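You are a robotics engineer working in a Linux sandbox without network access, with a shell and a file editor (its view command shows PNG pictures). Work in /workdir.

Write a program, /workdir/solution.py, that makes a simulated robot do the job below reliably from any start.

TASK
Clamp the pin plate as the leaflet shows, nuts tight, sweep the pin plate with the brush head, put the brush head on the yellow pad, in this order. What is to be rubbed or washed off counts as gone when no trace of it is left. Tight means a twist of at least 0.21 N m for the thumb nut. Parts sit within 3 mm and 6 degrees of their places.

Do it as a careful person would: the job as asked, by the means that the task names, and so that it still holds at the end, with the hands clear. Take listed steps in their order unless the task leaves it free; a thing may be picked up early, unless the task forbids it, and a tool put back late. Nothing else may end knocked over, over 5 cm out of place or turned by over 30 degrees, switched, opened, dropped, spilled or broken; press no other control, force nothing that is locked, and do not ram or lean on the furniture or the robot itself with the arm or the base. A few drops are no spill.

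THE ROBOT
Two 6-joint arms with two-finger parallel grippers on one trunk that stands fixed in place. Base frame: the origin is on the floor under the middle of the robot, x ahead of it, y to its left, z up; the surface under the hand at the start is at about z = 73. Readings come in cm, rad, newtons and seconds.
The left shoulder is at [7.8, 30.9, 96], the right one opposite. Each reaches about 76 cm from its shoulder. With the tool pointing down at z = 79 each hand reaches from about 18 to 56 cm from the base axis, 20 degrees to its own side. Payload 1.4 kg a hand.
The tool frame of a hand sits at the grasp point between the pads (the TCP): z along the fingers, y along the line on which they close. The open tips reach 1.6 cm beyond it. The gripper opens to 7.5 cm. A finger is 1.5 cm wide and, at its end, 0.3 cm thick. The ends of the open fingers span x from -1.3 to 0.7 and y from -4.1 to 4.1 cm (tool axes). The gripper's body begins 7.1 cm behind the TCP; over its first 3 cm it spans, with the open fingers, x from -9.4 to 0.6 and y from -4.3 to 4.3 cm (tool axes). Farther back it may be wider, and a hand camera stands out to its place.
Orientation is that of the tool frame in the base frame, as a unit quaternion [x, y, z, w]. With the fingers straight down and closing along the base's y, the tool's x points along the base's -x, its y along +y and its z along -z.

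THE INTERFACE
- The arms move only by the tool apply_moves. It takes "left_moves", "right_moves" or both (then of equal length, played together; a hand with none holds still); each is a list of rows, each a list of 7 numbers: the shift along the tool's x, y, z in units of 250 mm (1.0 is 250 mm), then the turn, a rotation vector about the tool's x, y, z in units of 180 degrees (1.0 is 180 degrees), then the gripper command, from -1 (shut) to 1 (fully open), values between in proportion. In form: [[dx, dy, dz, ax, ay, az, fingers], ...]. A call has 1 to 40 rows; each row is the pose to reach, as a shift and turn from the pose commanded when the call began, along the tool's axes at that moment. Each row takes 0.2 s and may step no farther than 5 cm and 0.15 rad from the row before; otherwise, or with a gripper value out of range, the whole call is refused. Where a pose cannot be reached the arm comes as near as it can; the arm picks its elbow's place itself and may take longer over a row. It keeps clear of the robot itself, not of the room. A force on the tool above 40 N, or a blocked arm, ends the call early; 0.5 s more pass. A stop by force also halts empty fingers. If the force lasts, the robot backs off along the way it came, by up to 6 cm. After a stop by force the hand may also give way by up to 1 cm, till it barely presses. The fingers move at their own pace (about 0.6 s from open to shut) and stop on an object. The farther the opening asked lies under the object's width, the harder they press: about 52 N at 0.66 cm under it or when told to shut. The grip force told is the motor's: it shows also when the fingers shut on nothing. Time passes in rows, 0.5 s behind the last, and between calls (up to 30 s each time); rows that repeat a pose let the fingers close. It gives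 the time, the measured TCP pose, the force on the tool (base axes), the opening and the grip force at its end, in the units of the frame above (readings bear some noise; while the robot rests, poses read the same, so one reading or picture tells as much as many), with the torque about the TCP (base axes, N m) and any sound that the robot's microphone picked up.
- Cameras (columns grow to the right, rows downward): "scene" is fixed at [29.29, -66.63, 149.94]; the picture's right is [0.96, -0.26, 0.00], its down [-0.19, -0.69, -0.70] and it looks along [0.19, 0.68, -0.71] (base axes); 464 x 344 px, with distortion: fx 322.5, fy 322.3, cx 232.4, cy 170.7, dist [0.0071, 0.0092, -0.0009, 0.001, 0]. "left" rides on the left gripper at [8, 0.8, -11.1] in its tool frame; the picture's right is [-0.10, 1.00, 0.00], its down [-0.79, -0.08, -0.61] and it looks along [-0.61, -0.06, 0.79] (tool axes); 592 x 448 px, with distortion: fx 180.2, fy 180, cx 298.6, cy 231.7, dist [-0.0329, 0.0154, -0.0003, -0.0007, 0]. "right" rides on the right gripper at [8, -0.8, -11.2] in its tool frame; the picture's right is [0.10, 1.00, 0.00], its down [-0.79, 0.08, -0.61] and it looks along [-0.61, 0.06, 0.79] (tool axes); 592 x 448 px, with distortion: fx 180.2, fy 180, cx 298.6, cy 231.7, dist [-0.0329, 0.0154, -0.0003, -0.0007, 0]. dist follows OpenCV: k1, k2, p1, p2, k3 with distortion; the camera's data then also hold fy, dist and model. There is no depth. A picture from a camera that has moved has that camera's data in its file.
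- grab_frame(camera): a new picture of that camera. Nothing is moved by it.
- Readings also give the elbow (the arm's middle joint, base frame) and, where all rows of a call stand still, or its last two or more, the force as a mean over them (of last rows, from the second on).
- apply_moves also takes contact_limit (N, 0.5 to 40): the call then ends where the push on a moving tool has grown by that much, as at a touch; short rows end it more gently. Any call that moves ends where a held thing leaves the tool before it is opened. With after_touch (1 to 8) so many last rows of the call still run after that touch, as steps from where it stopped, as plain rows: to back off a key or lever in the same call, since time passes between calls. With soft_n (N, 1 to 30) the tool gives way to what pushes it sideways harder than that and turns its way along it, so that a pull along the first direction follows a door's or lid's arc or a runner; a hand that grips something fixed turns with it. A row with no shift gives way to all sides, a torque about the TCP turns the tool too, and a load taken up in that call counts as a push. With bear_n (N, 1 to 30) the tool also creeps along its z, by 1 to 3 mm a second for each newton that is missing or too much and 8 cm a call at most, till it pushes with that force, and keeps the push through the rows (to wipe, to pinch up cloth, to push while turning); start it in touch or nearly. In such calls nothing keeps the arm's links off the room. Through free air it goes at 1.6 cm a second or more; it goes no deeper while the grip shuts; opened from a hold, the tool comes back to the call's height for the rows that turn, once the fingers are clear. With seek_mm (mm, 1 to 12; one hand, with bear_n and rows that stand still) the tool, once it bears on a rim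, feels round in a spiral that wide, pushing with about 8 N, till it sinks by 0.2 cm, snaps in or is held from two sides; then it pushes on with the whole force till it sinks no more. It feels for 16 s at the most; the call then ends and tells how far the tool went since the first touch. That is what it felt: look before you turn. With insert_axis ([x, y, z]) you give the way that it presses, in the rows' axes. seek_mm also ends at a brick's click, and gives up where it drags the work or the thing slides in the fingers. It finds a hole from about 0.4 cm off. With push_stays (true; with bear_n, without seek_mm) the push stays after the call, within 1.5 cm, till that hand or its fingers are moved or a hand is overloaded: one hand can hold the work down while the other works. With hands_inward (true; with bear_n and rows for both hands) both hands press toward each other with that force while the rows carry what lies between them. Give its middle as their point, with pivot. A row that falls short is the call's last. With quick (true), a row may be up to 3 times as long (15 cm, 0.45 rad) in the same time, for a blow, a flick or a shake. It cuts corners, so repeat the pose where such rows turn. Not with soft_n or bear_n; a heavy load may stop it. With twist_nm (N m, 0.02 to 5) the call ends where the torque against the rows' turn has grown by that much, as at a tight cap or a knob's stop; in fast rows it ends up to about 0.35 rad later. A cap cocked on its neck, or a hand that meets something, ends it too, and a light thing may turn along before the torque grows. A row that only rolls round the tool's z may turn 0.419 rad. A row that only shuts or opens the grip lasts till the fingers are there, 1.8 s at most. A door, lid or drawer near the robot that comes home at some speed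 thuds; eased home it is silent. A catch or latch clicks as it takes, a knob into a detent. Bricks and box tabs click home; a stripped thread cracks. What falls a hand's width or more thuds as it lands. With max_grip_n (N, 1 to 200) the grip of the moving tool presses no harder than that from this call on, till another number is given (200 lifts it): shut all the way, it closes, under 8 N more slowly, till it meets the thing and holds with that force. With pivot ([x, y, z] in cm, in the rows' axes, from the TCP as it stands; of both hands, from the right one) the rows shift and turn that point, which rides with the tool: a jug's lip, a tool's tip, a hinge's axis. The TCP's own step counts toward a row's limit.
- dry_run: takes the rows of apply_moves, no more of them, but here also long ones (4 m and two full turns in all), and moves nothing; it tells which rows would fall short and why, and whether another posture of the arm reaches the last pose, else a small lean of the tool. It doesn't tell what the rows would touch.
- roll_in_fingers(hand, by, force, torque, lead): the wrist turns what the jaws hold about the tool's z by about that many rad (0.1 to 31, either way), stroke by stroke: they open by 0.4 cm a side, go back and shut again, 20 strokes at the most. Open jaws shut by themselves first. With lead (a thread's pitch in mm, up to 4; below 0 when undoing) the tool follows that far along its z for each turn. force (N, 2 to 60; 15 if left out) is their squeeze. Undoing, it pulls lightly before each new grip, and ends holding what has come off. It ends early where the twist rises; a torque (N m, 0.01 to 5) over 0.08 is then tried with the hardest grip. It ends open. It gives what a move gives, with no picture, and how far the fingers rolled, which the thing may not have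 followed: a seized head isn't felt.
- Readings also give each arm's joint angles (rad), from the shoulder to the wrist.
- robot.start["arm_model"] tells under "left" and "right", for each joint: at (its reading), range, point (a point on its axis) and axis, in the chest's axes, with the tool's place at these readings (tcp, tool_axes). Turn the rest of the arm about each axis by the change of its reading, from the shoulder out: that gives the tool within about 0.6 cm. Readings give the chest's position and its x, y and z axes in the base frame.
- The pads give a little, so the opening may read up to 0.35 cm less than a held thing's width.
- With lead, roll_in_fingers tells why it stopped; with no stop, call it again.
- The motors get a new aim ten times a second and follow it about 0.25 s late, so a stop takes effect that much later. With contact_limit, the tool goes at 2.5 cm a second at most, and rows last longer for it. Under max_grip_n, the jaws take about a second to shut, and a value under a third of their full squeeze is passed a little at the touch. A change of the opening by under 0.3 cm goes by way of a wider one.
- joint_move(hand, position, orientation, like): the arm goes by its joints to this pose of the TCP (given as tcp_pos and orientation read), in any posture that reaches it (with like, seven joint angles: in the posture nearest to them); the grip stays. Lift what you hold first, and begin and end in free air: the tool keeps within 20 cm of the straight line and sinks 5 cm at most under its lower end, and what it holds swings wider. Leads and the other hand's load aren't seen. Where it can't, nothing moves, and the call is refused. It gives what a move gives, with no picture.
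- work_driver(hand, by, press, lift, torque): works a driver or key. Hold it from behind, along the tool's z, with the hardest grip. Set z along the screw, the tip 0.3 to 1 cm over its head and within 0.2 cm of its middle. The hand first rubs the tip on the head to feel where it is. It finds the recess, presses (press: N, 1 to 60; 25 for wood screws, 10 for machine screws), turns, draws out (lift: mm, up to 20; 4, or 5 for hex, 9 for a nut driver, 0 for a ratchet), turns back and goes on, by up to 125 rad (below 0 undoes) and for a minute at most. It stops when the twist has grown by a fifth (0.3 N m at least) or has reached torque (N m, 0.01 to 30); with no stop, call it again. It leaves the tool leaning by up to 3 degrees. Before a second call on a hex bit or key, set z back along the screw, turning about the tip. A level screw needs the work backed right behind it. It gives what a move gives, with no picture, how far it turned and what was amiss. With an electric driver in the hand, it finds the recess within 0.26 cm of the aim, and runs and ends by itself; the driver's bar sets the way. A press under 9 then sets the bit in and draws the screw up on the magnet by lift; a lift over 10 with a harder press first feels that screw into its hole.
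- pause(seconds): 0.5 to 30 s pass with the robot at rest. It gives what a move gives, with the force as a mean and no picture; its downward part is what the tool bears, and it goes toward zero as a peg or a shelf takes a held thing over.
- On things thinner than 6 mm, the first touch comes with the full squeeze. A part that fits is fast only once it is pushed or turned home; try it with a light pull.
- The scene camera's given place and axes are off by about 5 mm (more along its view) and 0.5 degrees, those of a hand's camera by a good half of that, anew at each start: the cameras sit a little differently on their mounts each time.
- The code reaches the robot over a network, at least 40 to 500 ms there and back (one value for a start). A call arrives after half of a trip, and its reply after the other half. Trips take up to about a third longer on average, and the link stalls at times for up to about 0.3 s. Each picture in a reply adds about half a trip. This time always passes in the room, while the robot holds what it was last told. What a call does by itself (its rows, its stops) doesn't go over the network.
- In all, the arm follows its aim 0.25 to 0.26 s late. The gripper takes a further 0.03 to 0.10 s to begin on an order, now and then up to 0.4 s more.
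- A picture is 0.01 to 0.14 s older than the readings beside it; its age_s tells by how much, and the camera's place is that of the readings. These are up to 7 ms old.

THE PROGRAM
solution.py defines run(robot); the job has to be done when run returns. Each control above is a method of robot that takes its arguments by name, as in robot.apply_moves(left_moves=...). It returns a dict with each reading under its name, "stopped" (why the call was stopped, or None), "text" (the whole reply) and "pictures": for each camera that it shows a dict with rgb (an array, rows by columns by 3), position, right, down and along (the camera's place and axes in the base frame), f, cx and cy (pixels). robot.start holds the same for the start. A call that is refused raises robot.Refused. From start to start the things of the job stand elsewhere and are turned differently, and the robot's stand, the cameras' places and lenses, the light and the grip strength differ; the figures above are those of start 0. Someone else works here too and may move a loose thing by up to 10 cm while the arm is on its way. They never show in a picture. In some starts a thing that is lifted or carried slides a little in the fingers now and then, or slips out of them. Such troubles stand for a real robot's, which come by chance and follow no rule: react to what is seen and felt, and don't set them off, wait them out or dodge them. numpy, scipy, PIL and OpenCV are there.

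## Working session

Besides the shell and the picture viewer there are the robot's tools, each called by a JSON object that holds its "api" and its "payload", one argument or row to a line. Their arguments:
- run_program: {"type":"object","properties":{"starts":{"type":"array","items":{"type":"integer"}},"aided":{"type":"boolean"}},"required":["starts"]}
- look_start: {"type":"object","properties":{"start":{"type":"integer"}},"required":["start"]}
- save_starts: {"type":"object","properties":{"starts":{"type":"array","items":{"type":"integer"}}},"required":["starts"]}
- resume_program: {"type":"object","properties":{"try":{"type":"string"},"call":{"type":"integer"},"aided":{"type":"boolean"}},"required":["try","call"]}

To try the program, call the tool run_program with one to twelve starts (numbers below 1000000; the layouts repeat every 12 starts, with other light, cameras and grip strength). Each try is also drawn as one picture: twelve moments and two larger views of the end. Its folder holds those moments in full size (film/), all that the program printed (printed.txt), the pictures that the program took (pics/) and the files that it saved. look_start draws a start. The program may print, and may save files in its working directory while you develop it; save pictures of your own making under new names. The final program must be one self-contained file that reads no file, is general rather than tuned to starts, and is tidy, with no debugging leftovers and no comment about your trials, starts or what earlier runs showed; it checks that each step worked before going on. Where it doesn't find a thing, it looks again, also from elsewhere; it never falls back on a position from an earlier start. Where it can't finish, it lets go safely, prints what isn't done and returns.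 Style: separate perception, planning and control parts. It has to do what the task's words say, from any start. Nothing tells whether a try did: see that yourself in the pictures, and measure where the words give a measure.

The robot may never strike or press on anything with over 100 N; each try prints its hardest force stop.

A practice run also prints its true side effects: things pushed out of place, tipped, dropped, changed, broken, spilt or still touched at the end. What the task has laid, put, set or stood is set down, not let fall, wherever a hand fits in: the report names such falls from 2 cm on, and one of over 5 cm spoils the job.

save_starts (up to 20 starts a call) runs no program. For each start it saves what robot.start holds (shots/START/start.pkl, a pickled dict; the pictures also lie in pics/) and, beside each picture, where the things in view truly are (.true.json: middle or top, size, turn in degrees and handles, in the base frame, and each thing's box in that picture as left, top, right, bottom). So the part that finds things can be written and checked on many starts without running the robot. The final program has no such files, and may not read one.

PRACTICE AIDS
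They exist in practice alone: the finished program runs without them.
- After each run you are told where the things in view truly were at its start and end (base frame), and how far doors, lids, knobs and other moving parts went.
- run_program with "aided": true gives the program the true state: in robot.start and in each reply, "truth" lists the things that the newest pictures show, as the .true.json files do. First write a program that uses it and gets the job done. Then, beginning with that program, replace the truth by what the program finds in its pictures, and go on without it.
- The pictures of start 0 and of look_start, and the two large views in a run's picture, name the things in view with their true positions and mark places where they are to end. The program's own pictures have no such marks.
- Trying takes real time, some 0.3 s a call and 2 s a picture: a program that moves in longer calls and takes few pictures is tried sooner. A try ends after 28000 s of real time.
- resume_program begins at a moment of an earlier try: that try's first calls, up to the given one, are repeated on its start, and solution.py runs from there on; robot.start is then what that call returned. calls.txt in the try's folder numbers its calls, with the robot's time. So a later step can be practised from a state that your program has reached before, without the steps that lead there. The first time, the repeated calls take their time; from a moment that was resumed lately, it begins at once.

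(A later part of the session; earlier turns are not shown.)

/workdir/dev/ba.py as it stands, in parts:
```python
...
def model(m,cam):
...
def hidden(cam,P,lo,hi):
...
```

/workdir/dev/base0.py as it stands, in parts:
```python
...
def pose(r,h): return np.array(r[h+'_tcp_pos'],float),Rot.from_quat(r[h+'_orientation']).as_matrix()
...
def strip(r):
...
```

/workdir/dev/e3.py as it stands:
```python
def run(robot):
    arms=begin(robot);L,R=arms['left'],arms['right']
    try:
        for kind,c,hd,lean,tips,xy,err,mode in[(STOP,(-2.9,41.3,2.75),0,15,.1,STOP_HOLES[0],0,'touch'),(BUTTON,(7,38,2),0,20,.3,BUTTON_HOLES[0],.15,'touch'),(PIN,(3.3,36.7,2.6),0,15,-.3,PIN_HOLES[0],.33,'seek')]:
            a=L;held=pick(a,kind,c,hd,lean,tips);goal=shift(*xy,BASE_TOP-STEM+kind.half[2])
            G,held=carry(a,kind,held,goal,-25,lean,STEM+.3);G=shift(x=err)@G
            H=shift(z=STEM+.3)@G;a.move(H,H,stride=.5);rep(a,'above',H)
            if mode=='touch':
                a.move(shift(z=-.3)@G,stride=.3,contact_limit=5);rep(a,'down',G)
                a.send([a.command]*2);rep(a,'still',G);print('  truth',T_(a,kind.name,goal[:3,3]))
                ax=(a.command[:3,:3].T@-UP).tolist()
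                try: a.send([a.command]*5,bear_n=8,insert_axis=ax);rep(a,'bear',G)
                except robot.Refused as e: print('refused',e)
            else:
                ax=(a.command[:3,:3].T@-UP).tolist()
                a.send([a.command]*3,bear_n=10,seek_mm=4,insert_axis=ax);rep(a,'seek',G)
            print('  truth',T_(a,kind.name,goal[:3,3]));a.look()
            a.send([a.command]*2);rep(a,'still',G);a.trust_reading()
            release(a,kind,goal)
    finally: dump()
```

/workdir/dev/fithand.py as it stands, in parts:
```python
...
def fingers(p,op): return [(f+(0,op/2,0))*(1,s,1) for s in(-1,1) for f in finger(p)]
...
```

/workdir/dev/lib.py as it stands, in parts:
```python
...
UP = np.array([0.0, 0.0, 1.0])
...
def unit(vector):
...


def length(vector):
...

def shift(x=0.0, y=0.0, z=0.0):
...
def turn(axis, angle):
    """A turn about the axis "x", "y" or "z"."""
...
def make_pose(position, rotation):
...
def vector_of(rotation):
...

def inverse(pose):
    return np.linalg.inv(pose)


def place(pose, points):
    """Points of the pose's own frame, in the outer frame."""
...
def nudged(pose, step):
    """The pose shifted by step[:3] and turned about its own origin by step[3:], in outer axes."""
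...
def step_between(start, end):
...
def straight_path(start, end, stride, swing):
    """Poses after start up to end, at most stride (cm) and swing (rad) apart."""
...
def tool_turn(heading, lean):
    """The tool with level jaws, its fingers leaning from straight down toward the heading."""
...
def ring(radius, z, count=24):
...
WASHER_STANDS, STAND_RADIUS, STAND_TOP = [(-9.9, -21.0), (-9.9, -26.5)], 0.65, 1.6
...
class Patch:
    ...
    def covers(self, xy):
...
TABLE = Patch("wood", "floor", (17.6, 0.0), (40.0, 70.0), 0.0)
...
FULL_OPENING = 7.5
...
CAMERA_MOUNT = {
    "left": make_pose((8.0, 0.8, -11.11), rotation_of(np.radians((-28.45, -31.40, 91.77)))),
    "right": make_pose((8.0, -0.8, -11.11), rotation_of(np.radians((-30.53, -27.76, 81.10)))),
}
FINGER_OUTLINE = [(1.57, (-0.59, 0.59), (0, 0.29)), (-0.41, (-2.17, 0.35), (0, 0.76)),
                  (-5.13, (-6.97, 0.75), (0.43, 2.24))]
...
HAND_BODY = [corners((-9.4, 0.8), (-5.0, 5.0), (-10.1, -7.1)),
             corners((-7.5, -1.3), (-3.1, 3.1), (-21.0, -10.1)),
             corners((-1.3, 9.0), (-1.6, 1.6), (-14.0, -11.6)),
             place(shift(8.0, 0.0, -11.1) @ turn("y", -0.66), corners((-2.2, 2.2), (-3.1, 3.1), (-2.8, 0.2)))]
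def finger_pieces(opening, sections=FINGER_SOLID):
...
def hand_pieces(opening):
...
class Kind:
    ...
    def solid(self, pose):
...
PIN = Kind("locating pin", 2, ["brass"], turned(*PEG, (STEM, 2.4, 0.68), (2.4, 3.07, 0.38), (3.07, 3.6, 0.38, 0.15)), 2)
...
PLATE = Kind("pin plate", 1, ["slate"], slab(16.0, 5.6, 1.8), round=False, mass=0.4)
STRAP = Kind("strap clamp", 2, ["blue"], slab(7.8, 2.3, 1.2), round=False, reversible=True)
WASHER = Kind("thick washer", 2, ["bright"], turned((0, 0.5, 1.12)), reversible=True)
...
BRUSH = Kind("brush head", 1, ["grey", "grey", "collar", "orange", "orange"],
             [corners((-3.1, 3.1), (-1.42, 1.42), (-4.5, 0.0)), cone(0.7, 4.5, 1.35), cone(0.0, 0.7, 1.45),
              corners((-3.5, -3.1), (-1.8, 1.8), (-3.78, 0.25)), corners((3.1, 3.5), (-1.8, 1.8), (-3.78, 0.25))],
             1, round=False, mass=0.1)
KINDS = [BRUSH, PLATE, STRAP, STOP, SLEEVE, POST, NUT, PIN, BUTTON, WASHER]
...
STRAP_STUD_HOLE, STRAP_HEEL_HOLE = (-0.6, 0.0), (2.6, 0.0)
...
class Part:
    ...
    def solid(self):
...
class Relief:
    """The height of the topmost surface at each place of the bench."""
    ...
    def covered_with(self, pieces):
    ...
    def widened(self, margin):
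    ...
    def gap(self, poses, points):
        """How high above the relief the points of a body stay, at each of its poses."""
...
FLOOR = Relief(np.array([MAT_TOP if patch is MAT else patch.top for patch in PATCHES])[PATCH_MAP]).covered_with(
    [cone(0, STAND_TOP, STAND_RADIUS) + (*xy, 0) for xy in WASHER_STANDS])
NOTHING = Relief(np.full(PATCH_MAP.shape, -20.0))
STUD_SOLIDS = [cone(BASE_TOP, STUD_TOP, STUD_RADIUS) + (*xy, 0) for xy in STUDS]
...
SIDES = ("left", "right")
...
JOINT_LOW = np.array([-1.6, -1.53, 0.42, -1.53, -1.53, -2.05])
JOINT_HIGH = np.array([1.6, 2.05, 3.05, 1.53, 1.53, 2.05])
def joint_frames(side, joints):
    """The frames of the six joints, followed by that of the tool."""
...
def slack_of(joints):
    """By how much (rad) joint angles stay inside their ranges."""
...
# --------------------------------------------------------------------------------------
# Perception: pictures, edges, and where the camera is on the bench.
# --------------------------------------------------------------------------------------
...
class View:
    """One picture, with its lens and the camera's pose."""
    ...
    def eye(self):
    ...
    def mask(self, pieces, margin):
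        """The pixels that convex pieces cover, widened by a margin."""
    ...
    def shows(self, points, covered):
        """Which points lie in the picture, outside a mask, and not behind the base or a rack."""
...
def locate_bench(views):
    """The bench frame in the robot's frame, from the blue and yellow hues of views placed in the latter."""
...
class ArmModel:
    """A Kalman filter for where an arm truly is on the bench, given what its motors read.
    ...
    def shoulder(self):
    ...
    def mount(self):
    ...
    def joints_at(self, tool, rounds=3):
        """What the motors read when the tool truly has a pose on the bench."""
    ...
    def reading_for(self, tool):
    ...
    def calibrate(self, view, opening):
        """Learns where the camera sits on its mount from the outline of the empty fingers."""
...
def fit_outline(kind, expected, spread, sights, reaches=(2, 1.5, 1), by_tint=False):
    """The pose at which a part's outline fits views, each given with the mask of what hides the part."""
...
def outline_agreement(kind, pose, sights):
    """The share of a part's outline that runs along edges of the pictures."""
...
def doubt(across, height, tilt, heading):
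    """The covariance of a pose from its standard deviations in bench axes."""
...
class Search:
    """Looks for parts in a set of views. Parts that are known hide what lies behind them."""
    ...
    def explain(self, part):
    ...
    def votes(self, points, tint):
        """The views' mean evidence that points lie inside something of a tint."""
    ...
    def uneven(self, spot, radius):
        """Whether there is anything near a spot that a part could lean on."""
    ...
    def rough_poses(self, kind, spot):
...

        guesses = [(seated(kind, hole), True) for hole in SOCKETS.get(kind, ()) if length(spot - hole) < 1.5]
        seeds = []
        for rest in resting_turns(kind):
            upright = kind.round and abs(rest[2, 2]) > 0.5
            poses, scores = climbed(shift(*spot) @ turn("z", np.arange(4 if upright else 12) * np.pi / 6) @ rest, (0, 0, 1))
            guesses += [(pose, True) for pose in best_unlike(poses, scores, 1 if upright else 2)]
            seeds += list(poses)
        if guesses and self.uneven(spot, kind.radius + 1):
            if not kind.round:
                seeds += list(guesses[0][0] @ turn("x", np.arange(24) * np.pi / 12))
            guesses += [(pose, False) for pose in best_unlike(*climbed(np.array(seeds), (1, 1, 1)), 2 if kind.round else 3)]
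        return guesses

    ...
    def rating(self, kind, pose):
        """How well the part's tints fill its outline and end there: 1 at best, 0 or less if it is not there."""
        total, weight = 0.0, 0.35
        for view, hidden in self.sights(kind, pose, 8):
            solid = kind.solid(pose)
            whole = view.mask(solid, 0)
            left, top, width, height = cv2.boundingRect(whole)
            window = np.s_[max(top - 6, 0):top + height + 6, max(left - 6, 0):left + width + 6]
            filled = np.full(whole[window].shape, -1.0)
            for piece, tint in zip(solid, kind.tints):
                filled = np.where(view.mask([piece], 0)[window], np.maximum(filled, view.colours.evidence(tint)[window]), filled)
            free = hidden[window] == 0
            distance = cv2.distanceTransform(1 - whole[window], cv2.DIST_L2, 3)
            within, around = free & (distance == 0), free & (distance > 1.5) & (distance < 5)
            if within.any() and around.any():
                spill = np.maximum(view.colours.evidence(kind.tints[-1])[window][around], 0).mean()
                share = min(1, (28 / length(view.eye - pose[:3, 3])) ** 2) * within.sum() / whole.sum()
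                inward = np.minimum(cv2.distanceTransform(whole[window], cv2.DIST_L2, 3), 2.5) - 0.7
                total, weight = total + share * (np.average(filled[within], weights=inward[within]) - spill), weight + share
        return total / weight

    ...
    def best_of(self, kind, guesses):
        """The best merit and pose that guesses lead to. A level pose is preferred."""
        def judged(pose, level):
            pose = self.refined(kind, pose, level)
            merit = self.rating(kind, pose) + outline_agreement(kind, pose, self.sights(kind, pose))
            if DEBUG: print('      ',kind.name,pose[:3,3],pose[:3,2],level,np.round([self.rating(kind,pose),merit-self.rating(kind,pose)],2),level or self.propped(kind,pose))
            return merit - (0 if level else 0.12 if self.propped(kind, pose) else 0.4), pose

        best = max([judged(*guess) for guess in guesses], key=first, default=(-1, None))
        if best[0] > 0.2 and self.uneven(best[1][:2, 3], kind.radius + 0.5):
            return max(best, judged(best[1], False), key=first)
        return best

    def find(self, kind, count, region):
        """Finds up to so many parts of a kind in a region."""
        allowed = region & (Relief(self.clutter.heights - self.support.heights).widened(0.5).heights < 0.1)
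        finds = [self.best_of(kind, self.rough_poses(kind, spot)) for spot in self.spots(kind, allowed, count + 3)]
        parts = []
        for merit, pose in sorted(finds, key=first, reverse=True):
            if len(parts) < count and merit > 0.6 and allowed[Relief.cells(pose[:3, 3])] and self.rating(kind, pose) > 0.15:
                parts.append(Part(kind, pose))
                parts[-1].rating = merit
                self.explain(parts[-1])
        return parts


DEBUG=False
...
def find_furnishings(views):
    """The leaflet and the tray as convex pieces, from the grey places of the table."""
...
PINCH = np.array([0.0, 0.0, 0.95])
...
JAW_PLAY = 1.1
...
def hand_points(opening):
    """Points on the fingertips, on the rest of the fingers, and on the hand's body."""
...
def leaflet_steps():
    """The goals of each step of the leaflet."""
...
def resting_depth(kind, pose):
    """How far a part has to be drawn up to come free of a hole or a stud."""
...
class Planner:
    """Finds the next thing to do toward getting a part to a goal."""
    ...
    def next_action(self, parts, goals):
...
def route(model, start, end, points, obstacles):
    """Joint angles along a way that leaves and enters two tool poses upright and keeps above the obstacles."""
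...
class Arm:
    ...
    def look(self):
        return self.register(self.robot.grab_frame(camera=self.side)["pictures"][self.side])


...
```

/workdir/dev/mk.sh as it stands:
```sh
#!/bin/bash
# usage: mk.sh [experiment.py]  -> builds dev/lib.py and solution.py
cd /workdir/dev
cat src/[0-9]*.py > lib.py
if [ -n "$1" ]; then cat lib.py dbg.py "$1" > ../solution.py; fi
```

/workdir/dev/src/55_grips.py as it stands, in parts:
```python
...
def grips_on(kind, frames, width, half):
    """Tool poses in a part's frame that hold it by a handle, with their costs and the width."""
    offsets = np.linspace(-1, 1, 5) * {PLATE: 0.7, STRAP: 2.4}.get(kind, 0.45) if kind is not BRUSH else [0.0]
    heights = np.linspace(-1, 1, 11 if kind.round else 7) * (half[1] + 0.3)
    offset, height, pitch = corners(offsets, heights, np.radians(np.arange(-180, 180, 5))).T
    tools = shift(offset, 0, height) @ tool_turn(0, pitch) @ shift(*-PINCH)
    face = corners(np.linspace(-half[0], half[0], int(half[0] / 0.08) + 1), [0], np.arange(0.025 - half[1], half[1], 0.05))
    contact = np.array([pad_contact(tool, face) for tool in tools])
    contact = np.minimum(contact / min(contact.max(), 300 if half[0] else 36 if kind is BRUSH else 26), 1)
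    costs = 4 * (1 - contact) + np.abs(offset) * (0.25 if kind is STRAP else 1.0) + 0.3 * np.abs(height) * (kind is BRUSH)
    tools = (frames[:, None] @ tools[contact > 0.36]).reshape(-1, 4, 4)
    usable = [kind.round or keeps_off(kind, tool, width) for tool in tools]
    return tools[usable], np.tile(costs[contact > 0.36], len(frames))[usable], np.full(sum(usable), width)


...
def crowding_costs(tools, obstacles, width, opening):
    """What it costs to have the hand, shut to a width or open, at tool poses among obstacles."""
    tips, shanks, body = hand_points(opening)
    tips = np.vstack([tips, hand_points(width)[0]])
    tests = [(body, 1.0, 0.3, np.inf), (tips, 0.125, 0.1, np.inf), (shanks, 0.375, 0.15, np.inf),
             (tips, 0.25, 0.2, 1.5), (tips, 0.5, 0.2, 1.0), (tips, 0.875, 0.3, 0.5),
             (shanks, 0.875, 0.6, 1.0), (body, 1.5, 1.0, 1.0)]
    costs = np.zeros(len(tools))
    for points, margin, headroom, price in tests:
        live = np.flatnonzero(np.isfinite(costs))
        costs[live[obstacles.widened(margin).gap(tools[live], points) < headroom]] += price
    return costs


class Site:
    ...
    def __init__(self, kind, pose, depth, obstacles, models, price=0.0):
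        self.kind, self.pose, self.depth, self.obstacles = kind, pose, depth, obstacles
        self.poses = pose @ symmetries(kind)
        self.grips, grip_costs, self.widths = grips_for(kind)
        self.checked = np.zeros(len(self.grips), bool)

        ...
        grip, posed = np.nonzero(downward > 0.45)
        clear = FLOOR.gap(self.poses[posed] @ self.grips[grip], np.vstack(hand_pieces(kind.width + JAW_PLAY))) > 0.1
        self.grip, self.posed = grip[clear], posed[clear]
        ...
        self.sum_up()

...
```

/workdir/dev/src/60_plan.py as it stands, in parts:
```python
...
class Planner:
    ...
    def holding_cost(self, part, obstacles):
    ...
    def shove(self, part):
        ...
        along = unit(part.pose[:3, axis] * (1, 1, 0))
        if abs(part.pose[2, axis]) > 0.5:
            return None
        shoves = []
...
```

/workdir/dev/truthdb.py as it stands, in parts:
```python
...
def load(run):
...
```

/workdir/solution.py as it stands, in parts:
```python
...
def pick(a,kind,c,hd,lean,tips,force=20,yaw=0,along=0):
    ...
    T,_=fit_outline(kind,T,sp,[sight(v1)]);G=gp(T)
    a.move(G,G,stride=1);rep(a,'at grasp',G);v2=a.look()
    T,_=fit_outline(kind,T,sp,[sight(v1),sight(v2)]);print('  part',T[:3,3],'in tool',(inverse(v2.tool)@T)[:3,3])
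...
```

```bash
cd /workdir/dev; python - <<'EOF'
def sub(f,a,b,n=1):
    s=open('src/'+f).read(); assert a in s,(f,a); open('src/'+f,'w').write(s.replace(a,b))
sub('55_grips.py','''    offsets = np.linspace(-1, 1, 5) * {PLATE: 0.7, STRAP: 2.4}.get(kind, 0.45) if kind is not BRUSH else [0.0]
''','''    offsets = {PLATE: (-0.6, 0, 0.6), STRAP: np.linspace(-2.4, 2.4, 5), BRUSH: (0,)}.get(kind, (-0.45, -0.33, -0.18, 0, 0.18, 0.33, 0.45))
''')
sub('55_grips.py','contact > 0.36','contact > 0.3')
sub('55_grips.py','JAW_PLAY))) > 0.1','JAW_PLAY))) > 0.02')
sub('55_grips.py','(tips, 0.125, 0.1, np.inf), (shanks, 0.375, 0.15, np.inf),\n','(tips, 0.125, 0.02, np.inf), (shanks, 0.375, 0.15, np.inf), (tips, 0.125, 0.1, 1.0),\n')
sub('60_plan.py','''        if abs(part.pose[2, axis]) > 0.5:
''','''        if abs(part.pose[2, axis]) > 0.5 or np.isfinite(self.holding_cost(part, obstacles)):
''')
EOF
./mk.sh; export OMP_NUM_THREADS=1;  (timeout 560 python tplan.py 0 1 2 3 4 8 > a.txt 2>&1 &  timeout 560 python tplan.py 5 6 7 10 11 > b.txt 2>&1; wait); cat a.txt b.txt
```

```text
== L 0
SHOVE right 8.7 [ 19.06 -24.47   0.6 ] [ 17.71 -23.35   0.6 ] [-0.94 -0.35  0.  ] lean 35 hd    4 pit  35 jaw   0 [ 20.73 -27.87   2.01] [ 15.1  -25.87   2.01] 1.6s
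strap clamp   right  25.5 [ 17.7 -23.3   0.6] lean 20 hd   20 pit  20 jaw   0 w2.3 -> [-13.5  12.    1.4] lean 20 hd   30 pit  20 jaw   0 STOP 2.0s
== L 1
stop pin      left    4.8 [-6.1 45.5  0.9] lean 30 hd   91 pit -30 jaw  -0 w1.8 -> [ 3.9 -2.8  4.5] lean 60 hd  -15 pit  60 jaw   0  0.3s
buffer sleeve right   7.2 [  8.8 -43.5   1.1] lean 21 hd  104 pit -16 jaw -12 w1.8 -> [  0.  -10.2   5.1] lean 60 hd  -30 pit  60 jaw   0  1.5s
SHOVE right 8.7 [ 19.37 -27.42   0.6 ] [ 18.14 -26.17   0.6 ] [-0.97 -0.25  0.  ] lean 35 hd    1 pit  35 jaw   0 [ 20.67 -31.     2.01] [ 15.27 -28.42   2.01] 1.5s
strap clamp   right  25.6 [ 18.1 -26.2   0.6] lean 20 hd   14 pit  20 jaw   0 w2.3 -> [-13.5  12.    1.4] lean 20 hd   30 pit  20 jaw   0 STOP 1.9s
   NO PLAN brush head [(array([18.61, -0.5 ,  3.55]), array([0.87, 0.08, 0.49]))] 1.4s
== L 2
heel post     right  12.7 [  4.1 -32.1   1.9] lean 38 hd   99 pit  34 jaw -15 w2.1 -> [  0.  -13.4   5. ] lean 55 hd  -90 pit -55 jaw   0  8.5s
buffer sleeve right  15.4 [  3.1 -36.    1.7] lean  0 hd   47 pit  -0 jaw  -0 w1.8 -> [-15.    6.    1.7] lean  0 hd   60 pit   0 jaw   0 STOP 21.2s
buffer sleeve left    3.8 [-15.    6.    1.7] lean 35 hd -120 pit -35 jaw   0 w1.8 -> [  0.  -10.2   5.1] lean 55 hd  -30 pit  55 jaw   0  0.9s
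strap clamp   right  16.6 [ -4.2 -22.4   1.4] lean  0 hd  -90 pit   0 jaw  -0 w2.3 -> [-13.5   3.    1.4] lean  0 hd   -0 pit   0 jaw   0 STOP 2.5s
brush head    left   18.4 [20.2  7.6  1.6] lean 48 hd  -64 pit  48 jaw  -4 w4.8 -> [-10.5 -34.5   2.6] lean 50 hd  -60 pit  50 jaw   0 STOP 0.6s
brush head    right   2.2 [-10.5 -34.5   2.6] lean 30 hd   30 pit -30 jaw  -0 w2.7 -> [ 0.   0.  11.2] lean 60 hd   -0 pit  60 jaw   0  0.1s
== L 3
rest button   left   26.8 [19.1 20.7  0.7] lean 30 hd    9 pit  30 jaw   0 w1.4 -> [-4.5  6.   4.5] lean 30 hd  -30 pit  30 jaw   0 STOP 25.1s
rest button   left   10.6 [-4.5  6.   4.5] lean 60 hd  -30 pit  60 jaw   0 w1.4 -> [1.5 5.8 3.7] lean 30 hd -135 pit -30 jaw   0  0.7s
rest button   left   34.4 [-3.  45.4  1.2] lean 30 hd   95 pit -30 jaw   0 w1.4 -> [-4.5  6.   4.5] lean 60 hd  -60 pit  60 jaw   0 STOP 12.0s
rest button   right  13.0 [-4.5  6.   4.5] lean 30 hd  -60 pit -30 jaw   0 w1.4 -> [-1.5 -5.8  3.7] lean 60 hd   30 pit  60 jaw   0  10.3s
strap clamp   right  16.6 [ -4.2 -22.4   1.4] lean  0 hd  -90 pit  -0 jaw  -0 w2.3 -> [-13.5  -6.    1.4] lean  0 hd   -0 pit   0 jaw   0 STOP 2.4s
== L 4
strap clamp   right  16.0 [ -4.2 -35.1   1.4] lean 20 hd  -90 pit -20 jaw  -0 w2.3 -> [-13.5  -6.    1.4] lean 20 hd   90 pit -20 jaw   0 STOP 2.3s
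== L 8
strap clamp   right   7.9 [ -4.2 -35.1   1.4] lean 20 hd  -90 pit  20 jaw  -0 w2.3 -> [ 0.  10.8  7.4] lean 20 hd   90 pit  20 jaw   0  0.1s
== L 5
locating pin  left   22.6 [ 4.9 27.3  1.5] lean  0 hd    4 pit   0 jaw  -0 w1.4 -> [-15.   15.    1.5] lean  0 hd  -90 pit   0 jaw   0 STOP 13.5s
locating pin  left   10.7 [-15.   15.    1.5] lean 35 hd  -90 pit -35 jaw   0 w1.4 -> [ 1.5 -5.8  4.3] lean 55 hd  -30 pit  55 jaw   0  0.3s
heel post     right  13.4 [  2.8 -31.2   1.9] lean  0 hd   87 pit   0 jaw   0 w2.1 -> [-15.    7.5   1.9] lean  0 hd   60 pit   0 jaw   0 STOP 9.7s
heel post     left    2.1 [-15.    7.5   1.9] lean 40 hd -120 pit -40 jaw   0 w2.1 -> [ 0.  13.4  5. ] lean 50 hd  -45 pit  50 jaw   0  0.6s
SHOVE right 9.7 [ 16.64 -36.27   0.66] [ 18.4  -34.86   0.6 ] [ 0.98 -0.2   0.  ] lean 35 hd   -7 pit  35 jaw   0 [ 13.67 -39.16   2.81] [ 20.69 -36.93   2.01] 1.5s
strap clamp   right  25.7 [ 18.4 -34.9   0.6] lean 20 hd  -11 pit  20 jaw   0 w2.3 -> [-13.5   3.    1.4] lean 20 hd   90 pit  20 jaw   0 STOP 2.0s
brush head    left    2.0 [-8.4 48.   1.7] lean 40 hd  116 pit -40 jaw  -0 w2.7 -> [ 0.   0.  11.2] lean 50 hd   -0 pit  50 jaw   0  1.1s
== L 6
stop pin      left   19.1 [17.2 27.1  0.9] lean 25 hd   -1 pit  25 jaw  -0 w1.8 -> [-15.   33.    1.7] lean 25 hd   90 pit  25 jaw   0 STOP 9.5s
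stop pin      left    3.0 [-15.   33.    1.7] lean 45 hd   90 pit -45 jaw   0 w1.8 -> [ 3.9 -2.8  4.5] lean 45 hd  -30 pit  45 jaw   0  0.4s
strap clamp   right  17.5 [  3.4 -41.7   1.4] lean  0 hd  -21 pit   0 jaw  -0 w2.3 -> [-13.5  -6.    1.4] lean  0 hd   -0 pit   0 jaw   0 STOP 1.9s
== L 7
   NO PLAN strap clamp [(array([ 14.05, -13.17,   0.93]), array([0.5 , 0.  , 0.87]))] 1.8s
== L 10
heel post     right   9.1 [  1.4 -31.    1.9] lean 33 hd  -93 pit -29 jaw  15 w2.1 -> [ 0.  13.4  5. ] lean 60 hd   -0 pit  60 jaw   0  0.5s
strap clamp   right  16.0 [ -4.2 -35.1   1.4] lean 20 hd  -90 pit -20 jaw  -0 w2.3 -> [-13.5  -6.    1.4] lean 20 hd   90 pit -20 jaw   0 STOP 2.3s
== L 11
locating pin  left   23.6 [ 5.2 33.7  1.5] lean  0 hd   -5 pit   0 jaw  -0 w1.4 -> [-15.   15.    1.5] lean  0 hd  -90 pit   0 jaw   0 STOP 11.4s
locating pin  left   11.7 [-15.   15.    1.5] lean 35 hd  -90 pit -35 jaw   0 w1.4 -> [ 1.5 -5.8  4.3] lean 55 hd  -30 pit  55 jaw   0  0.3s
strap clamp   right  16.0 [ -4.2 -35.1   1.4] lean 20 hd  -90 pit -20 jaw  -0 w2.3 -> [-13.5  -6.    1.4] lean 20 hd   90 pit -20 jaw   0 STOP 2.5s
```

```bash
cd /workdir/dev; python - <<'EOF'
def sub(f,a,b,n=1):
    s=open('src/'+f).read(); assert a in s,(f,a); open('src/'+f,'w').write(s.replace(a,b))
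s=open('src/46_detect.py').read()
s='\n'.join(l for l in s.split('\n') if not l.strip().startswith(('if DEBUG','DEBUG=','parts[-1].rating')))
open('src/46_detect.py','w').write(s)
sub('46_detect.py','''                self.explain(parts[-1])
''','''                self.explain(parts[-1])
                parts[-1].merit = merit  #D
''')
sub('46_detect.py','parts.append(Part(kind, pose))','parts.append(Part(kind, self.right_way_round(kind, pose)))')
sub('46_detect.py','''    def find(self, kind''','''    def right_way_round(self, kind, pose):
        """The pose with a two-faced part's z up, and with a strap's x toward its end hole."""
        if (kind.reversible or kind is PLATE) and pose[2, 2] < 0:
            pose = pose @ turn("x", np.pi)
        if kind is STRAP:
            holes = np.vstack([ring(0.2, kind.half[2], 6) + (*hole, 0) for hole in (STRAP_STUD_HOLE, STRAP_HEEL_HOLE)])
            return min(pose, pose @ turn("z", np.pi), key=lambda way: self.votes(place(way, holes), "blue").sum())
        return pose

    def find(self, kind''')
sub('46_detect.py','''        if best[0] > 0.2 and self.uneven(best[1][:2, 3], kind.radius + 0.5):''','''        on_stand = kind is WASHER and best[0] > 0.2 and length(best[1][:2, 3] - WASHER_STANDS).min() < 0.5
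        if best[0] > 0.2 and not on_stand and self.uneven(best[1][:2, 3], kind.radius + 0.5):''')
sub('46_detect.py','''        if guesses and self.uneven(spot, kind.radius + 1):''','''        if kind is WASHER and length(spot - WASHER_STANDS).min() < 1:
            return [(shift(*min(WASHER_STANDS, key=lambda stand: length(spot - stand)), STAND_TOP + kind.half[2]), True)]
        if guesses and self.uneven(spot, kind.radius + 1):''')
sub('46_detect.py','total, weight = 0.0, 0.35','total, weight = 0.0, 0.2')
EOF
cat > src/50_scene.py <<'EOF'
# --------------------------------------------------------------------------------------
# Perception: what is known to be on the bench.
# --------------------------------------------------------------------------------------

def levelled(kind, pose):
    """The pose turned into the nearest one in which the part lies level."""
    axis = pose[:3, 2]
    wanted = np.sign(axis[2]) * UP if abs(axis[2]) > 0.7 else unit(axis * (1, 1, 0))
    pose = nudged(pose, np.r_[0, 0, 0, vector_between(axis, wanted)])
    if not kind.round:
        pose = nudged(pose, np.r_[0, 0, 0, vector_between(pose[:3, 0], pose[:3, 0] * (1, 1, 0))])
    return pose


class Scene:
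    """The furnishings, and the parts whose places are known."""

    def __init__(self):
        self.furnishings, self.parts = [], []

    def loose(self):
        return [part for part in self.parts if not part.fitted]

    def missing(self):
        """How many parts of each kind have no known place."""
        counts = {kind: kind.count - sum(part.kind is kind for part in self.parts) for kind in KINDS}
        return {kind: count for kind, count in counts.items() if count}

    def solids(self, *without):
        return STUD_SOLIDS + [piece for part in self.parts if part not in without for piece in part.solid]

    def relief(self, *without):
        return FLOOR.covered_with(self.furnishings + self.solids(*without))

    def support(self):
        """What a loose part can lie on."""
        return FLOOR.covered_with([part.solid[0] for part in self.parts if part.fitted and part.kind is PLATE])

    def search(self, views, around=None):
        """Looks for the missing parts in views: everywhere, or within a hand's move around a place."""
        region = TABLE.covers(Relief.PLACES) & (Relief.PLACES[..., 0] < 32) & (np.abs(Relief.PLACES[..., 1]) < 60)
        region &= NOTHING.covered_with(self.furnishings).widened(0.6).heights < -1
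        if around is not None:
            region &= length(Relief.PLACES - around[:2]) < 16
        search = Search(views, self.support(), FLOOR.covered_with(self.furnishings + STUD_SOLIDS), self.parts)
        for kind, count in self.missing().items():
            self.parts += search.find(kind, count, region)

    def hiding(self, view, part):
        """The mask of the hand and of the other parts that stand between a part and the camera."""
        distance, foot = length((part.pose[:3, 3] - view.eye)[:2]), place(part.pose, part.kind.rim)[:, 2].min()
        pieces = [piece for other in self.parts if other is not part for piece in other.solid
                  if length((piece.mean(0) - view.eye)[:2]) < distance and piece[:, 2].max() > foot + 0.3]
        return view.covered | view.mask(pieces, 1)

    def close_search(self, part, views):
        search = Search(views, self.support(), self.relief(part))
        search.hidden = [self.hiding(view, part) for view in views]
        return search

    def refit(self, part, views):
        """Fits a loose part anew to close views. Tells whether it is still about where it was."""
        kind, search = part.kind, self.close_search(part, views)
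        guesses = [(levelled(kind, part.pose), True)]
        if length(step_between(guesses[0][0], part.pose)[3:]) > 0.05:
            guesses.append((part.pose, False))
        if kind is PIN and abs(part.pose[2, 2]) < 0.7:
            guesses += [(pose @ turn("x", np.pi), level) for pose, level in guesses]
        merit, pose = search.best_of(kind, guesses)
        note("refit", kind.name, f"merit {merit:.2f}", step=step_between(part.pose, pose), pose=pose, kind=kind)  #D
        if merit < 0.6 or search.rating(kind, pose) < 0.15:
            return False
        part.pose = search.right_way_round(kind, pose) if kind is STRAP else pose
        return True

    def vanished(self, view, around):
        """The loose parts near a place that a view shows to be no longer where they were."""
        gone = []
        for part in self.loose():
            if length(part.pose[:3, 3] - around) < 15:
                search = self.close_search(part, [view])
                if view.shows(place(part.pose, part.kind.rim), search.hidden[0]).mean() > 0.7:
                    rating = search.rating(part.kind, part.pose)
                    if rating < 0.25: note("   low", part.kind.name, f"{rating:.2f}", pose=part.pose, kind=part.kind)  #D
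                    if rating < -0.1:
                        gone.append(part)
        return gone

    def sits_at(self, part, pose, views):
        """Whether views show a part at a pose."""
        kind, search = part.kind, self.close_search(Part(part.kind, pose), views)
        sights = search.sights(kind, pose)
        fitted = fit_outline(kind, pose, doubt(0.2, 0.01, 0.01, 0.1), sights, (3, 2, 1.5, 1))
        rating, agreement = search.rating(kind, fitted), outline_agreement(kind, fitted, sights)
        note("sits", kind.name, f"rating {rating:.2f} agreement {agreement:.2f}", step=step_between(pose, fitted), pose=pose, kind=kind)  #D
        return rating > 0 and agreement > 0.3 and length(fitted[:3, 3] - pose[:3, 3]) < 0.3


def fit_in_hand(kind, hold, tool, views):
    """Where a part lies in the fingers, given where it was thought to, and how well that fits the views."""
    sights = [(view, view.covered) for view in views]
    axes = np.kron(np.eye(2), tool[:3, :3])
    fits = []
    for spread, reaches in (((0.08, 0.03, 0.08, 0.015, 0.02, 0.015), ()), ((0.4, 0.03, 0.4, 0.015, 0.15, 0.015), (12, 7, 4))):
        spread = axes @ np.diag(np.square(spread)) @ axes.T
        pose = fit_outline(kind, tool @ hold, spread, sights, reaches, by_tint=True)
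        pose = fit_outline(kind, pose, spread, sights, (2.5, 1.5, 1))
        fits.append((outline_agreement(kind, pose, sights) - 0.08 * bool(reaches), inverse(tool) @ pose))
        note("  in hand", f"{fits[-1][0]:.2f}", step=step_between(hold, fits[-1][1]), pose=pose, kind=kind)  #D
    agreement, hold = max(fits, key=first)
    return hold, agreement


EOF
python - <<'EOF'
s=open('/workdir/dev/src/10_geometry.py').read()
s=s.replace('''def inverse(pose):''','''def vector_between(start, end):
    """The rotation vector that turns one direction into another."""
    axis = np.cross(unit(start), unit(end))
    return unit(axis) * np.arctan2(length(axis), unit(start) @ unit(end))


def inverse(pose):''')
open('/workdir/dev/src/10_geometry.py','w').write(s)
EOF
cat > src/70_arm.py <<'EOF'
# --------------------------------------------------------------------------------------
# Control: one arm, moved in bench coordinates.
# --------------------------------------------------------------------------------------

class Setback(Exception):
    """A step did not go as planned."""


def thinned(poses, stride, swing):
    """As few of a dense row of poses as keep the steps between them within limits."""
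    kept = [poses[0]]
    for pose, following in zip(poses, poses[1:]):
        step = step_between(kept[-1], following)
        if length(step[:3]) > stride or length(step[3:]) > swing:
            kept.append(pose)
    return kept[1:] + [poses[-1]]


class Arm:
    """Moves a hand to true places on the bench, and takes pictures with its camera.

    command is what the motors would read if the hand came to rest under the last order.
    held is the part in the fingers, and hold its pose in the tool frame.
    """

    def __init__(self, robot, side, bench):
        self.robot, self.side = robot, side
        self.model = ArmModel(side, bench)
        self.take(robot.start)
        self.command, self.grip = self.reading, 1.0
        self.held, self.hold = None, None

    def take(self, reply):
        side = self.side
        self.reply = reply
        self.reading = make_pose(reply[side + "_tcp_pos"], Rotation.from_quat(reply[side + "_orientation"]).as_matrix())
        self.opening = reply[side + "_opening"]

    @property
    def tool(self):
        return self.model.tool(self.reading)

    @property
    def held_pose(self):
        return self.tool @ self.hold

    def holding_at(self, pose):
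        """The tool pose that puts the held part at a pose."""
        return pose @ inverse(self.hold)

    def carry(self, part, hold=None):
        self.held, self.hold = part, hold
        self.model.load = part.kind.mass if part else 0.0

    def points(self, opening=None):
        """Points on the hand and on what it holds, in the tool frame."""
        hand = hand_points(round(self.opening if opening is None else opening, 1))
        return np.vstack(hand + ([place(self.hold, self.held.kind.rim)] if self.held else []))

    def send(self, readings, **options):
        """Plays rows given as readings to reach. Tells whether all of them ran."""
        for start in range(0, len(readings), 40):
            steps = inverse(self.command) @ np.array(readings[start:start + 40])
            rows = np.c_[steps[:, :3, 3] / 25, vector_of(steps) / np.pi, np.full(len(steps), self.grip)]
            self.take(self.robot.apply_moves(**{self.side + "_moves": rows.tolist()}, **options))
            self.command = self.command @ steps[-1]
            if self.reply["stopped"]:
                self.trust_reading()
                return False
        return True

    def trust_reading(self):
        """Takes the hand's lag behind its command into the next moves."""
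        self.command = self.reading

    def rows_through(self, readings, stride, swing=0.14):
        rows = [self.command]
        for reading in readings:
            rows += straight_path(rows[-1], reading, stride, swing)
        return rows[1:]

    def move(self, *tools, stride=1.0, **options):
        """Goes along straight lines through true tool poses."""
        return self.send(self.rows_through(self.model.reading_for(np.array(tools)), stride), **options)

    def travel(self, end, obstacles, opening=None):
        """Goes to a tool pose by a way that keeps clear of the obstacles."""
        points = self.points() if opening is None else np.vstack([self.points(), self.points(opening)])
        legs = route(self.model, self.tool, end, points, obstacles)
        if legs is None:
            raise Setback(f"the {self.side} hand has no free way")
        if opening is not None:
            self.grip = 2 * opening / FULL_OPENING - 1
        readings = []
        for joints, stride in zip(legs, (2.0, 3.5, 2.0)):
            readings += thinned(joint_frames(self.side, joints)[6], stride, 0.13)
        if not self.send(self.rows_through(readings + readings[-1:], 4.0)):
            raise Setback(f"the {self.side} hand was stopped on its way")
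        self.trust_reading()

    def settle(self, tool, point, tolerance):
        """Comes down to a tool pose, always from the same side, till a point of the tool frame is on its mark."""
        sideways = unit(np.cross(UP, tool[:3, 3] - self.model.shoulder()))
        lead = 0.35 * sideways + 0.9 * UP
        for _ in range(5):
            self.move(shift(*lead) @ tool, shift(*lead / 2) @ tool, tool, tool, stride=1.5)
            self.trust_reading()
            miss = place(self.tool, point) - place(tool, point)
            note("   settle", miss=miss * 10)  #D
            if length(miss * (1, 1, 0.3)) < tolerance:
                break

    def shut(self, force):
        self.grip = -1.0
        self.send([self.command], max_grip_n=force)

    def open(self, opening):
        self.grip = 2 * min(opening / FULL_OPENING, 1) - 1
        self.send([self.command] * 2)

    def register(self, picture, clutter=()):
        """The view of a picture taken at the present reading."""
        view = View(picture)
        if self.model.calibrations < 5 and not self.held:
            self.model.calibrate(view, self.opening)
        view.pose = self.model.mount()
        view.covered = view.mask(finger_pieces(self.opening, FINGER_OUTLINE) + finger_pieces(self.opening)[1::2] + HAND_BODY[:2], 1)
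        clutter = list(clutter) + (self.held.kind.solid(self.held_pose) if self.held else [])
        view.placed = self.model.register(view, self.reading, clutter)
        view.tool = view.pose @ inverse(self.model.mount())
        keep(self, view, picture)  #D
        return view

    def look(self, clutter=()):
        return self.register(self.robot.grab_frame(camera=self.side)["pictures"][self.side], clutter)


def first_bench_pose(start):
    views = [View(start["pictures"]["scene"])]
    for side in SIDES:
        view = View(start["pictures"][side], CAMERA_MOUNT[side])
        view.covered = view.mask(hand_pieces(start[side + "_opening"])[:6], 6)
        view.pose = View(start["pictures"][side]).pose
        views.append(view)
    return locate_bench(views)


EOF
cat > src/80_job.py <<'EOF'
# --------------------------------------------------------------------------------------
# Control: the job.
# --------------------------------------------------------------------------------------

# Places of the left hand for looking over the bench, as x, y, z, heading and lean in degrees.
SURVEY = [(-12, 30, 19, 0, 5), (-10, 43, 18, 25, 5), (-2, 28, 18, 70, 10), (-3, 38, 18, 10, 30),
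          (-2, 18, 18, -20, 35), (2, 12, 18, -80, 20), (-14, 14, 20, -70, 5)]
PARKING = (-17, 44, 22, 20, 0)
PECKS = [(0.0, 0.0), (0.0, 0.0)] + [tuple(point[:2]) for radius in (0.13, 0.26) for point in ring(radius, 0, 6)]


def stance(side, x, y, z, heading, lean):
    """A tool pose given for the left hand, mirrored for the right one."""
    sign = 1 if side == "left" else -1
    return shift(x, sign * y, z) @ tool_turn(np.radians(sign * heading), np.radians(lean))


def clear_above(tool, points, obstacles):
    """The tool pose raised till the points are well above the obstacles."""
    return shift(z=max(1.2 - obstacles.widened(1.0).gap(tool, points), 0.0)) @ tool


class Job:
    def __init__(self, robot):
        bench = first_bench_pose(robot.start)
        self.arms = [Arm(robot, side, bench) for side in SIDES]
        self.scene = Scene()
        self.planner = Planner(self.scene, [arm.model for arm in self.arms])
        self.working = None
        self.first_views = [arm.register(robot.start["pictures"][arm.side]) for arm in self.arms]

    def look(self, arm):
        return arm.look(self.scene.solids(arm.held))

    def travel(self, arm, tool, opening=None):
        """Brings a hand to a tool pose, after the other one has made room."""
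        if self.working not in (None, arm):
            self.park(self.working)
        self.working = arm
        arm.travel(tool, self.scene.relief(arm.held), opening)

    def park(self, arm):
        arm.travel(stance(arm.side, *PARKING), self.scene.relief(arm.held))
        self.working = None

    def survey(self):
        """Looks over the whole bench for the parts that are missing."""
        views, self.first_views = self.first_views, []
        for arm in self.arms[::-1]:
            for place_of_hand in SURVEY:
                self.travel(arm, stance(arm.side, *place_of_hand), FULL_OPENING)
                views.append(self.look(arm))
        views = [view for view in views if view.placed]
        self.scene.furnishings = self.scene.furnishings or find_furnishings(views)
        self.scene.search(views)
        for p in self.scene.loose(): note("found", p.kind.name, f"{p.merit:.2f}", pose=p.pose, kind=p.kind, quiet=p.merit > .85)  #D

    def look_around(self, arm, spot):
        """Looks for the missing parts near a spot, from several sides."""
        views = []
        outward = spot - arm.model.shoulder()
        for swing in np.radians((-50, 0, 50)):
            heading = np.arctan2(outward[1], outward[0]) + swing
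            tools = np.array([shift(*spot[:2], 13) @ turn("z", heading) @ shift(-back) @ tool_turn(0, lean)
                              for back in (6, 10, 14, 18, 22) for lean in (0.1, 0.35, 0.6)])
            tools = tools[slack_of(arm.model.joints_at(tools)) > 0.1]
            if len(tools):
                self.travel(arm, clear_above(tools[0], arm.points(FULL_OPENING), self.scene.relief().widened(1.5)), FULL_OPENING)
                views.append(self.look(arm))
        self.scene.search([view for view in views if view.placed], spot)
        note("looked around", spot, {k.name: n for k, n in self.scene.missing().items()})  #D

    def lose(self, arm, parts, why):
        """Forgets where parts were, looks for them nearby, and ends the present action."""
        note("LOSE", [p.kind.name for p in parts], why)  #D
        for part in parts:
            self.scene.parts.remove(part)
        self.look_around(arm, parts[0].pose[:3, 3])
        raise Setback(why)

    def pick(self, arm, move):
        part, opening = move.part, move.width + JAW_PLAY
        variant = inverse(part.pose) @ move.start
        planned = move.start @ move.grip
        points = arm.points(opening)
        self.travel(arm, clear_above(planned, points, self.scene.relief()), opening)
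        views = [self.look(arm)]
        gone = self.scene.vanished(views[0], part.pose[:3, 3])
        if not self.scene.refit(part, views) or gone:
            self.lose(arm, gone or [part], "something has moved")
        tool = part.pose @ variant @ move.grip
        change = step_between(planned, tool)
        if length(change[:3]) > 0.4 or length(change[3:]) > 0.15:
            raise Setback(f"the {part.kind.name} lies otherwise than it seemed")

        arm.settle(shift(z=-0.7) @ clear_above(tool, points, self.scene.relief()), PINCH, 0.12)
        arm.move(tool, tool, stride=0.5, contact_limit=8)
        views.append(self.look(arm))
        if not self.scene.refit(part, views):
            self.withdraw(arm)
            self.lose(arm, [part], f"the {part.kind.name} is not between the fingers")
        tool = part.pose @ variant @ move.grip
        note("at grasp", step=step_between(tool, arm.tool))  #D
        for _ in range(2):
            if length(place(tool, PINCH) - place(arm.tool, PINCH)) > 0.15:
                arm.trust_reading()
                arm.move(shift(z=0.6) @ tool, tool, tool, stride=0.5, contact_limit=8)
                note("corrected", step=step_between(tool, arm.tool))  #D

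        hold = inverse(move.grip)
        slide = step_between(hold, inverse(arm.tool) @ part.pose @ variant)
        arm.shut(50 if part.kind.mass > 0.05 else 30)
        note("shut", arm.opening, move.width)  #D
        if abs(arm.opening + 0.1 - move.width) > 0.45:
            arm.open(opening)
            self.withdraw(arm)
            self.lose(arm, [part], f"the fingers did not shut on the {part.kind.name}")
        arm.carry(part, nudged(hold, slide * (1, 0, 1, 0, 1, 0)))
        arm.move(shift(z=resting_depth(part.kind, part.pose) + 1.5) @ arm.tool, stride=0.8)

    def withdraw(self, arm):
        """Draws the empty hand straight up."""
        tool = arm.tool
        tools = straight_path(tool, clear_above(tool, arm.points(), self.scene.relief()), 1.0, 1.0)
        joints = np.clip(arm.model.joints_at(np.array(tools + tools[-1:])), JOINT_LOW, JOINT_HIGH)
        arm.send(arm.rows_through(joint_frames(arm.side, joints)[6], 1.5))
        arm.trust_reading()

    def check_hold(self, arm, width):
        """Looks at the held part and learns how it lies in the fingers."""
        part = arm.held
        if arm.opening < width - 0.5:
            self.dropped(arm)
        view = self.look(arm)
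        arm.hold, agreement = fit_in_hand(part.kind, arm.hold, view.tool, [view])

    def dropped(self, arm):
        part = arm.held
        part.pose = arm.held_pose
        arm.carry(None)
        self.lose(arm, [part], f"the {part.kind.name} slipped out of the fingers")

    def lower(self, arm, pose, depth, width):
        """Lowers the held part till it rests at a pose, which it enters from depth above."""
        kind = arm.held.kind
        for peck in PECKS:
            aim = shift(*peck) @ pose
            tip = place(arm.hold @ inverse(pose), pose[:3, 3] - kind.half[2] * UP)
            arm.settle(arm.holding_at(shift(z=depth + 0.3) @ aim), tip, 0.04 if depth else 0.2)
            arm.move(arm.holding_at(shift(z=-0.15) @ aim), arm.holding_at(shift(z=-0.15) @ aim), stride=0.4, contact_limit=6)
            left = arm.held_pose[2, 3] - pose[2, 3]
            note("lowered", peck, f"left {left:.2f}", arm.reply["stopped"], arm.reply[arm.side + "_force"], step=step_between(pose, arm.held_pose))  #D
            if left < 0.35:
                return
            arm.move(arm.holding_at(shift(z=depth + 1.2) @ aim), stride=0.8)
            self.check_hold(arm, width)
        raise Setback(f"the {kind.name} does not go into its place")

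    def put(self, arm, move):
        part, site = move.part, move.target
        entry = arm.holding_at(shift(z=site.depth + 0.3) @ move.end)
        try:
            self.travel(arm, clear_above(entry, arm.points(), self.scene.relief(part)))
        except Setback:
            if arm.opening < move.width - 0.5:
                self.dropped(arm)
            raise
        self.check_hold(arm, move.width)
        self.lower(arm, move.end, site.depth, move.width)
        arm.open(move.width + JAW_PLAY)
        arm.carry(None)
        part.pose = move.goal.pose if move.goal else site.pose
        self.withdraw(arm)
        view = self.look(arm)
        if move.goal and self.scene.sits_at(part, part.pose, [view]):
            part.fitted, move.goal.part = True, part
        elif move.goal or not self.scene.refit(part, [view]):
            self.lose(arm, [part], f"the {part.kind.name} is not where it was put")

    def shove(self, arm, shove):
        self.travel(arm, clear_above(shove.tools[0], arm.points(0.0), self.scene.relief()), 0.0)
        if not self.scene.refit(shove.part, [self.look(arm)]):
            self.lose(arm, [shove.part], "something has moved")
        arm.settle(shift(z=1.5) @ shove.tools[0], PINCH, 0.12)
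        arm.move(*shove.tools, stride=0.4, contact_limit=10)
        shove.part.pose = shove.end
        self.withdraw(arm)
        self.lose(arm, [shove.part], "the part has been turned")

    def fill(self, goals):
        """Puts a part at each of the goals, which are all for one kind."""
        kind = goals[0].kind
        for _ in range(16):
            checkpoint(self, goals)  #D
            goals = [goal for goal in goals if goal.part is None]
            if not goals:
                return
            try:
                if self.scene.missing():
                    self.survey()
                parts = [part for part in self.scene.loose() if part.kind is kind]
                action = self.planner.next_action(parts, goals)
                describe(action)  #D
                if action is None:
                    raise Setback(f"no way to take a {kind.name} was found")
                arm = self.arms[action.arm]
                if isinstance(action, Shove):
                    self.shove(arm, action)
                else:
                    self.pick(arm, action)
                    self.put(arm, action)
            except Setback as setback:
                note("SETBACK", setback)  #D
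                if any(arm.held for arm in self.arms): raise  #D
        raise Setback(f"a {kind.name} could not be fitted")
EOF
cat > dbg.py <<'EOF'


import pickle, time, traceback, base64, zlib, copy
np.set_printoptions(precision=2,suppress=True,linewidth=200)
LOG=[];CTX={'calls':0,'truth':None,'time':0,'t0':time.time(),'states':[]}
D=np.radians
KN={k.name:k for k in KINDS}
def TP(x,y,z,heading=0,lean=0): return shift(x,y,z)@tool_turn(D(heading),D(lean))
class Counting:
    def __init__(s,robot): s.r=robot;s.start=robot.start;s.Refused=robot.Refused;CTX['truth']=robot.start.get('truth')
    def __getattr__(s,n):
        f=getattr(s.r,n)
        def g(**kw):
            CTX['calls']+=1;r=f(**kw)
            if r.get('truth') and n=='grab_frame': CTX['truth']=r['truth']
            CTX['time']=r.get('time',CTX['time'])
            if r.get('stopped') and 'contact_limit' not in kw: print('      stopped:',r['stopped'])
            if r.get('sound'): print('      sound:',r['sound'])
            return r
        return g
def true_place(kind,near):
    c=[(place(inverse(CTX['BT']),t['centre']),t['tilt']) for t in CTX['truth'] or [] if t['name']==kind.name]
    return min(c,key=lambda e:length(e[0]-near),default=None)
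def note(*a,step=None,miss=None,pose=None,kind=None,quiet=False):
    s=' '.join(map(str,a))
    if miss is not None: s+=f' {miss.round(1)}'
    if step is not None: s+=f' mm {(step[:3]*10).round(1)} deg {np.degrees(step[3:]).round(1)}'
    if pose is not None:
        if LOG: LOG[-1].setdefault('pieces',[]).append((s,kind.solid(pose)))
        t=true_place(kind,pose[:3,3]);s+=f' at {pose[:3,3].round(1)} tilt {np.degrees(np.arccos(pose[2,2].clip(-1,1))):.0f}'
        if t is not None and length(t[0]-pose[:3,3])<4:
            s+=f' | err mm {((pose[:3,3]-t[0])*10).round(1)} true tilt {t[1]}';quiet=quiet and length(t[0]-pose[:3,3])<.2
    if not quiet: print(f"{CTX['calls']:4d} p{len(LOG)-1:<3d}{s}",flush=True)
def keep(arm,view,pic):
    pic=dict(pic);pic['rgb']=cv2.imencode('.png',np.asarray(pic['rgb']))[1]
    LOG.append(dict(pose=view.pose,tool=view.tool,side=arm.side,opening=arm.opening,pic=pic,share=view.share,reading=arm.reading,truth=CTX['truth'],hold=arm.hold,held=arm.held and arm.held.kind.name,calls=CTX['calls']))
    if view.share<.55: note('   low share',round(view.share,2))
def desc(T): return f'lean{np.degrees(np.arccos(-T[2,2])):3.0f} hd{np.degrees(np.arctan2(-T[0,1],T[1,1])):5.0f} pit{np.degrees(np.arcsin(-T[2,0])):4.0f} jaw{np.degrees(np.arcsin(T[2,1])):4.0f}'
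def describe(m):
    h=f"== t={CTX['time']:.0f} real={time.time()-CTX['t0']:.0f}"
    if m is None: note(h,'NO PLAN')
    elif isinstance(m,Shove): note(h,'SHOVE',SIDES[m.arm],m.part.kind.name,m.part.pose[:3,3],m.end[:3,3],desc(m.tools[0]))
    else: note(h,f'{m.part.kind.name} {SIDES[m.arm]} {m.cost:.1f}',m.part.pose[:3,3].round(1),desc(m.start@m.grip),'->',m.end[:3,3].round(1),desc(m.end@m.grip),'' if m.goal else 'STOP')
def checkpoint(job,goals=None):
    st=dict(calls=CTX['calls'],BT=CTX['BT'],furn=job.scene.furnishings,parts=[(p.kind.name,p.pose,p.fitted) for p in job.scene.parts],working=job.working and job.working.side,
      arms=[dict(model=copy.deepcopy(a.model.__dict__),command=a.command,grip=a.grip,hold=a.hold,held=job.scene.parts.index(a.held) if a.held else None) for a in job.arms],kind=goals[0].kind.name if goals else '')
    CTX['states'].append(st)
def dump(): pickle.dump(dict(log=LOG,states=CTX['states']),open('log.pkl','wb'))
def make_job(robot):
    robot=Counting(robot)
    if 'STATE' not in globals():
        B=first_bench_pose(robot.start);CTX['BT']=shift(47.3,2.0+5*round((B[1,3]-2)/5),73)
        return Job(robot)
    st=pickle.loads(zlib.decompress(base64.b64decode(STATE)));CTX['BT']=st['BT'];CTX['calls']=st['calls']
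    r=robot.r.pause(seconds=.5);CTX['calls']+=1;robot.start=r
    job=Job.__new__(Job);job.robot=robot;job.arms=[Arm(robot,h,st['BT']) for h in SIDES];job.scene=Scene();job.first_views=[]
    job.scene.furnishings=st['furn'];job.scene.parts=[Part(KN[n],T,f) for n,T,f in st['parts']]
    for p in job.scene.parts: p.merit=1
    for a,s in zip(job.arms,st['arms']):
        a.model.__dict__.update(s['model']);a.command=s['command'];a.grip=s['grip'];a.hold=s['hold'];a.held=None if s['held'] is None else job.scene.parts[s['held']]
    job.planner=Planner(job.scene,[a.model for a in job.arms]);job.working=next((a for a in job.arms if a.side==st['working']),None)
    if hasattr(job,'fresh'): job.fresh()
    return job
def open_steps(job):
    steps=leaflet_steps()
    for g in sum(steps,[]): g.part=next((p for p in job.scene.parts if p.fitted and p.kind is g.kind and length((p.pose-g.pose)[:2,3])<.5),None)
    return steps
EOF
cat > e5.py <<'EOF'
def run(robot):
    try:
        job=make_job(robot)
        for goals in open_steps(job)[:8]: job.fill(goals)
    except Exception: traceback.print_exc(file=__import__('sys').stdout)
    finally: dump()
EOF
cat > mk.sh <<'EOF'
#!/bin/bash
# usage: mk.sh [experiment.py [run call]]  -> builds dev/lib.py and solution.py
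cd /workdir/dev
cat src/[0-9]*.py | grep -v '#D$' > lib.py
if [ -n "$1" ]; then cat src/[0-9]*.py dbg.py "$1" > ../solution.py; fi
if [ -n "$2" ]; then python - "$2" "$3" >> ../solution.py <<'PY'
import sys,pickle,glob,zlib,base64
S=pickle.load(open(glob.glob(f'/workdir/runs/{sys.argv[1]}*')[0]+'/log.pkl','rb'))['states']
st=[s for s in S if s['calls']==int(sys.argv[2])]
if not st: sys.exit('states: '+str([(s['calls'],s['kind']) for s in S]))
print('\nSTATE=%r'%base64.b64encode(zlib.compress(pickle.dumps(st[-1]))).decode())
PY
fi
EOF
./mk.sh e5.py; python -c "
import sys;sys.path.insert(0,'/workdir');import solution"
```

```text
(no output)
```

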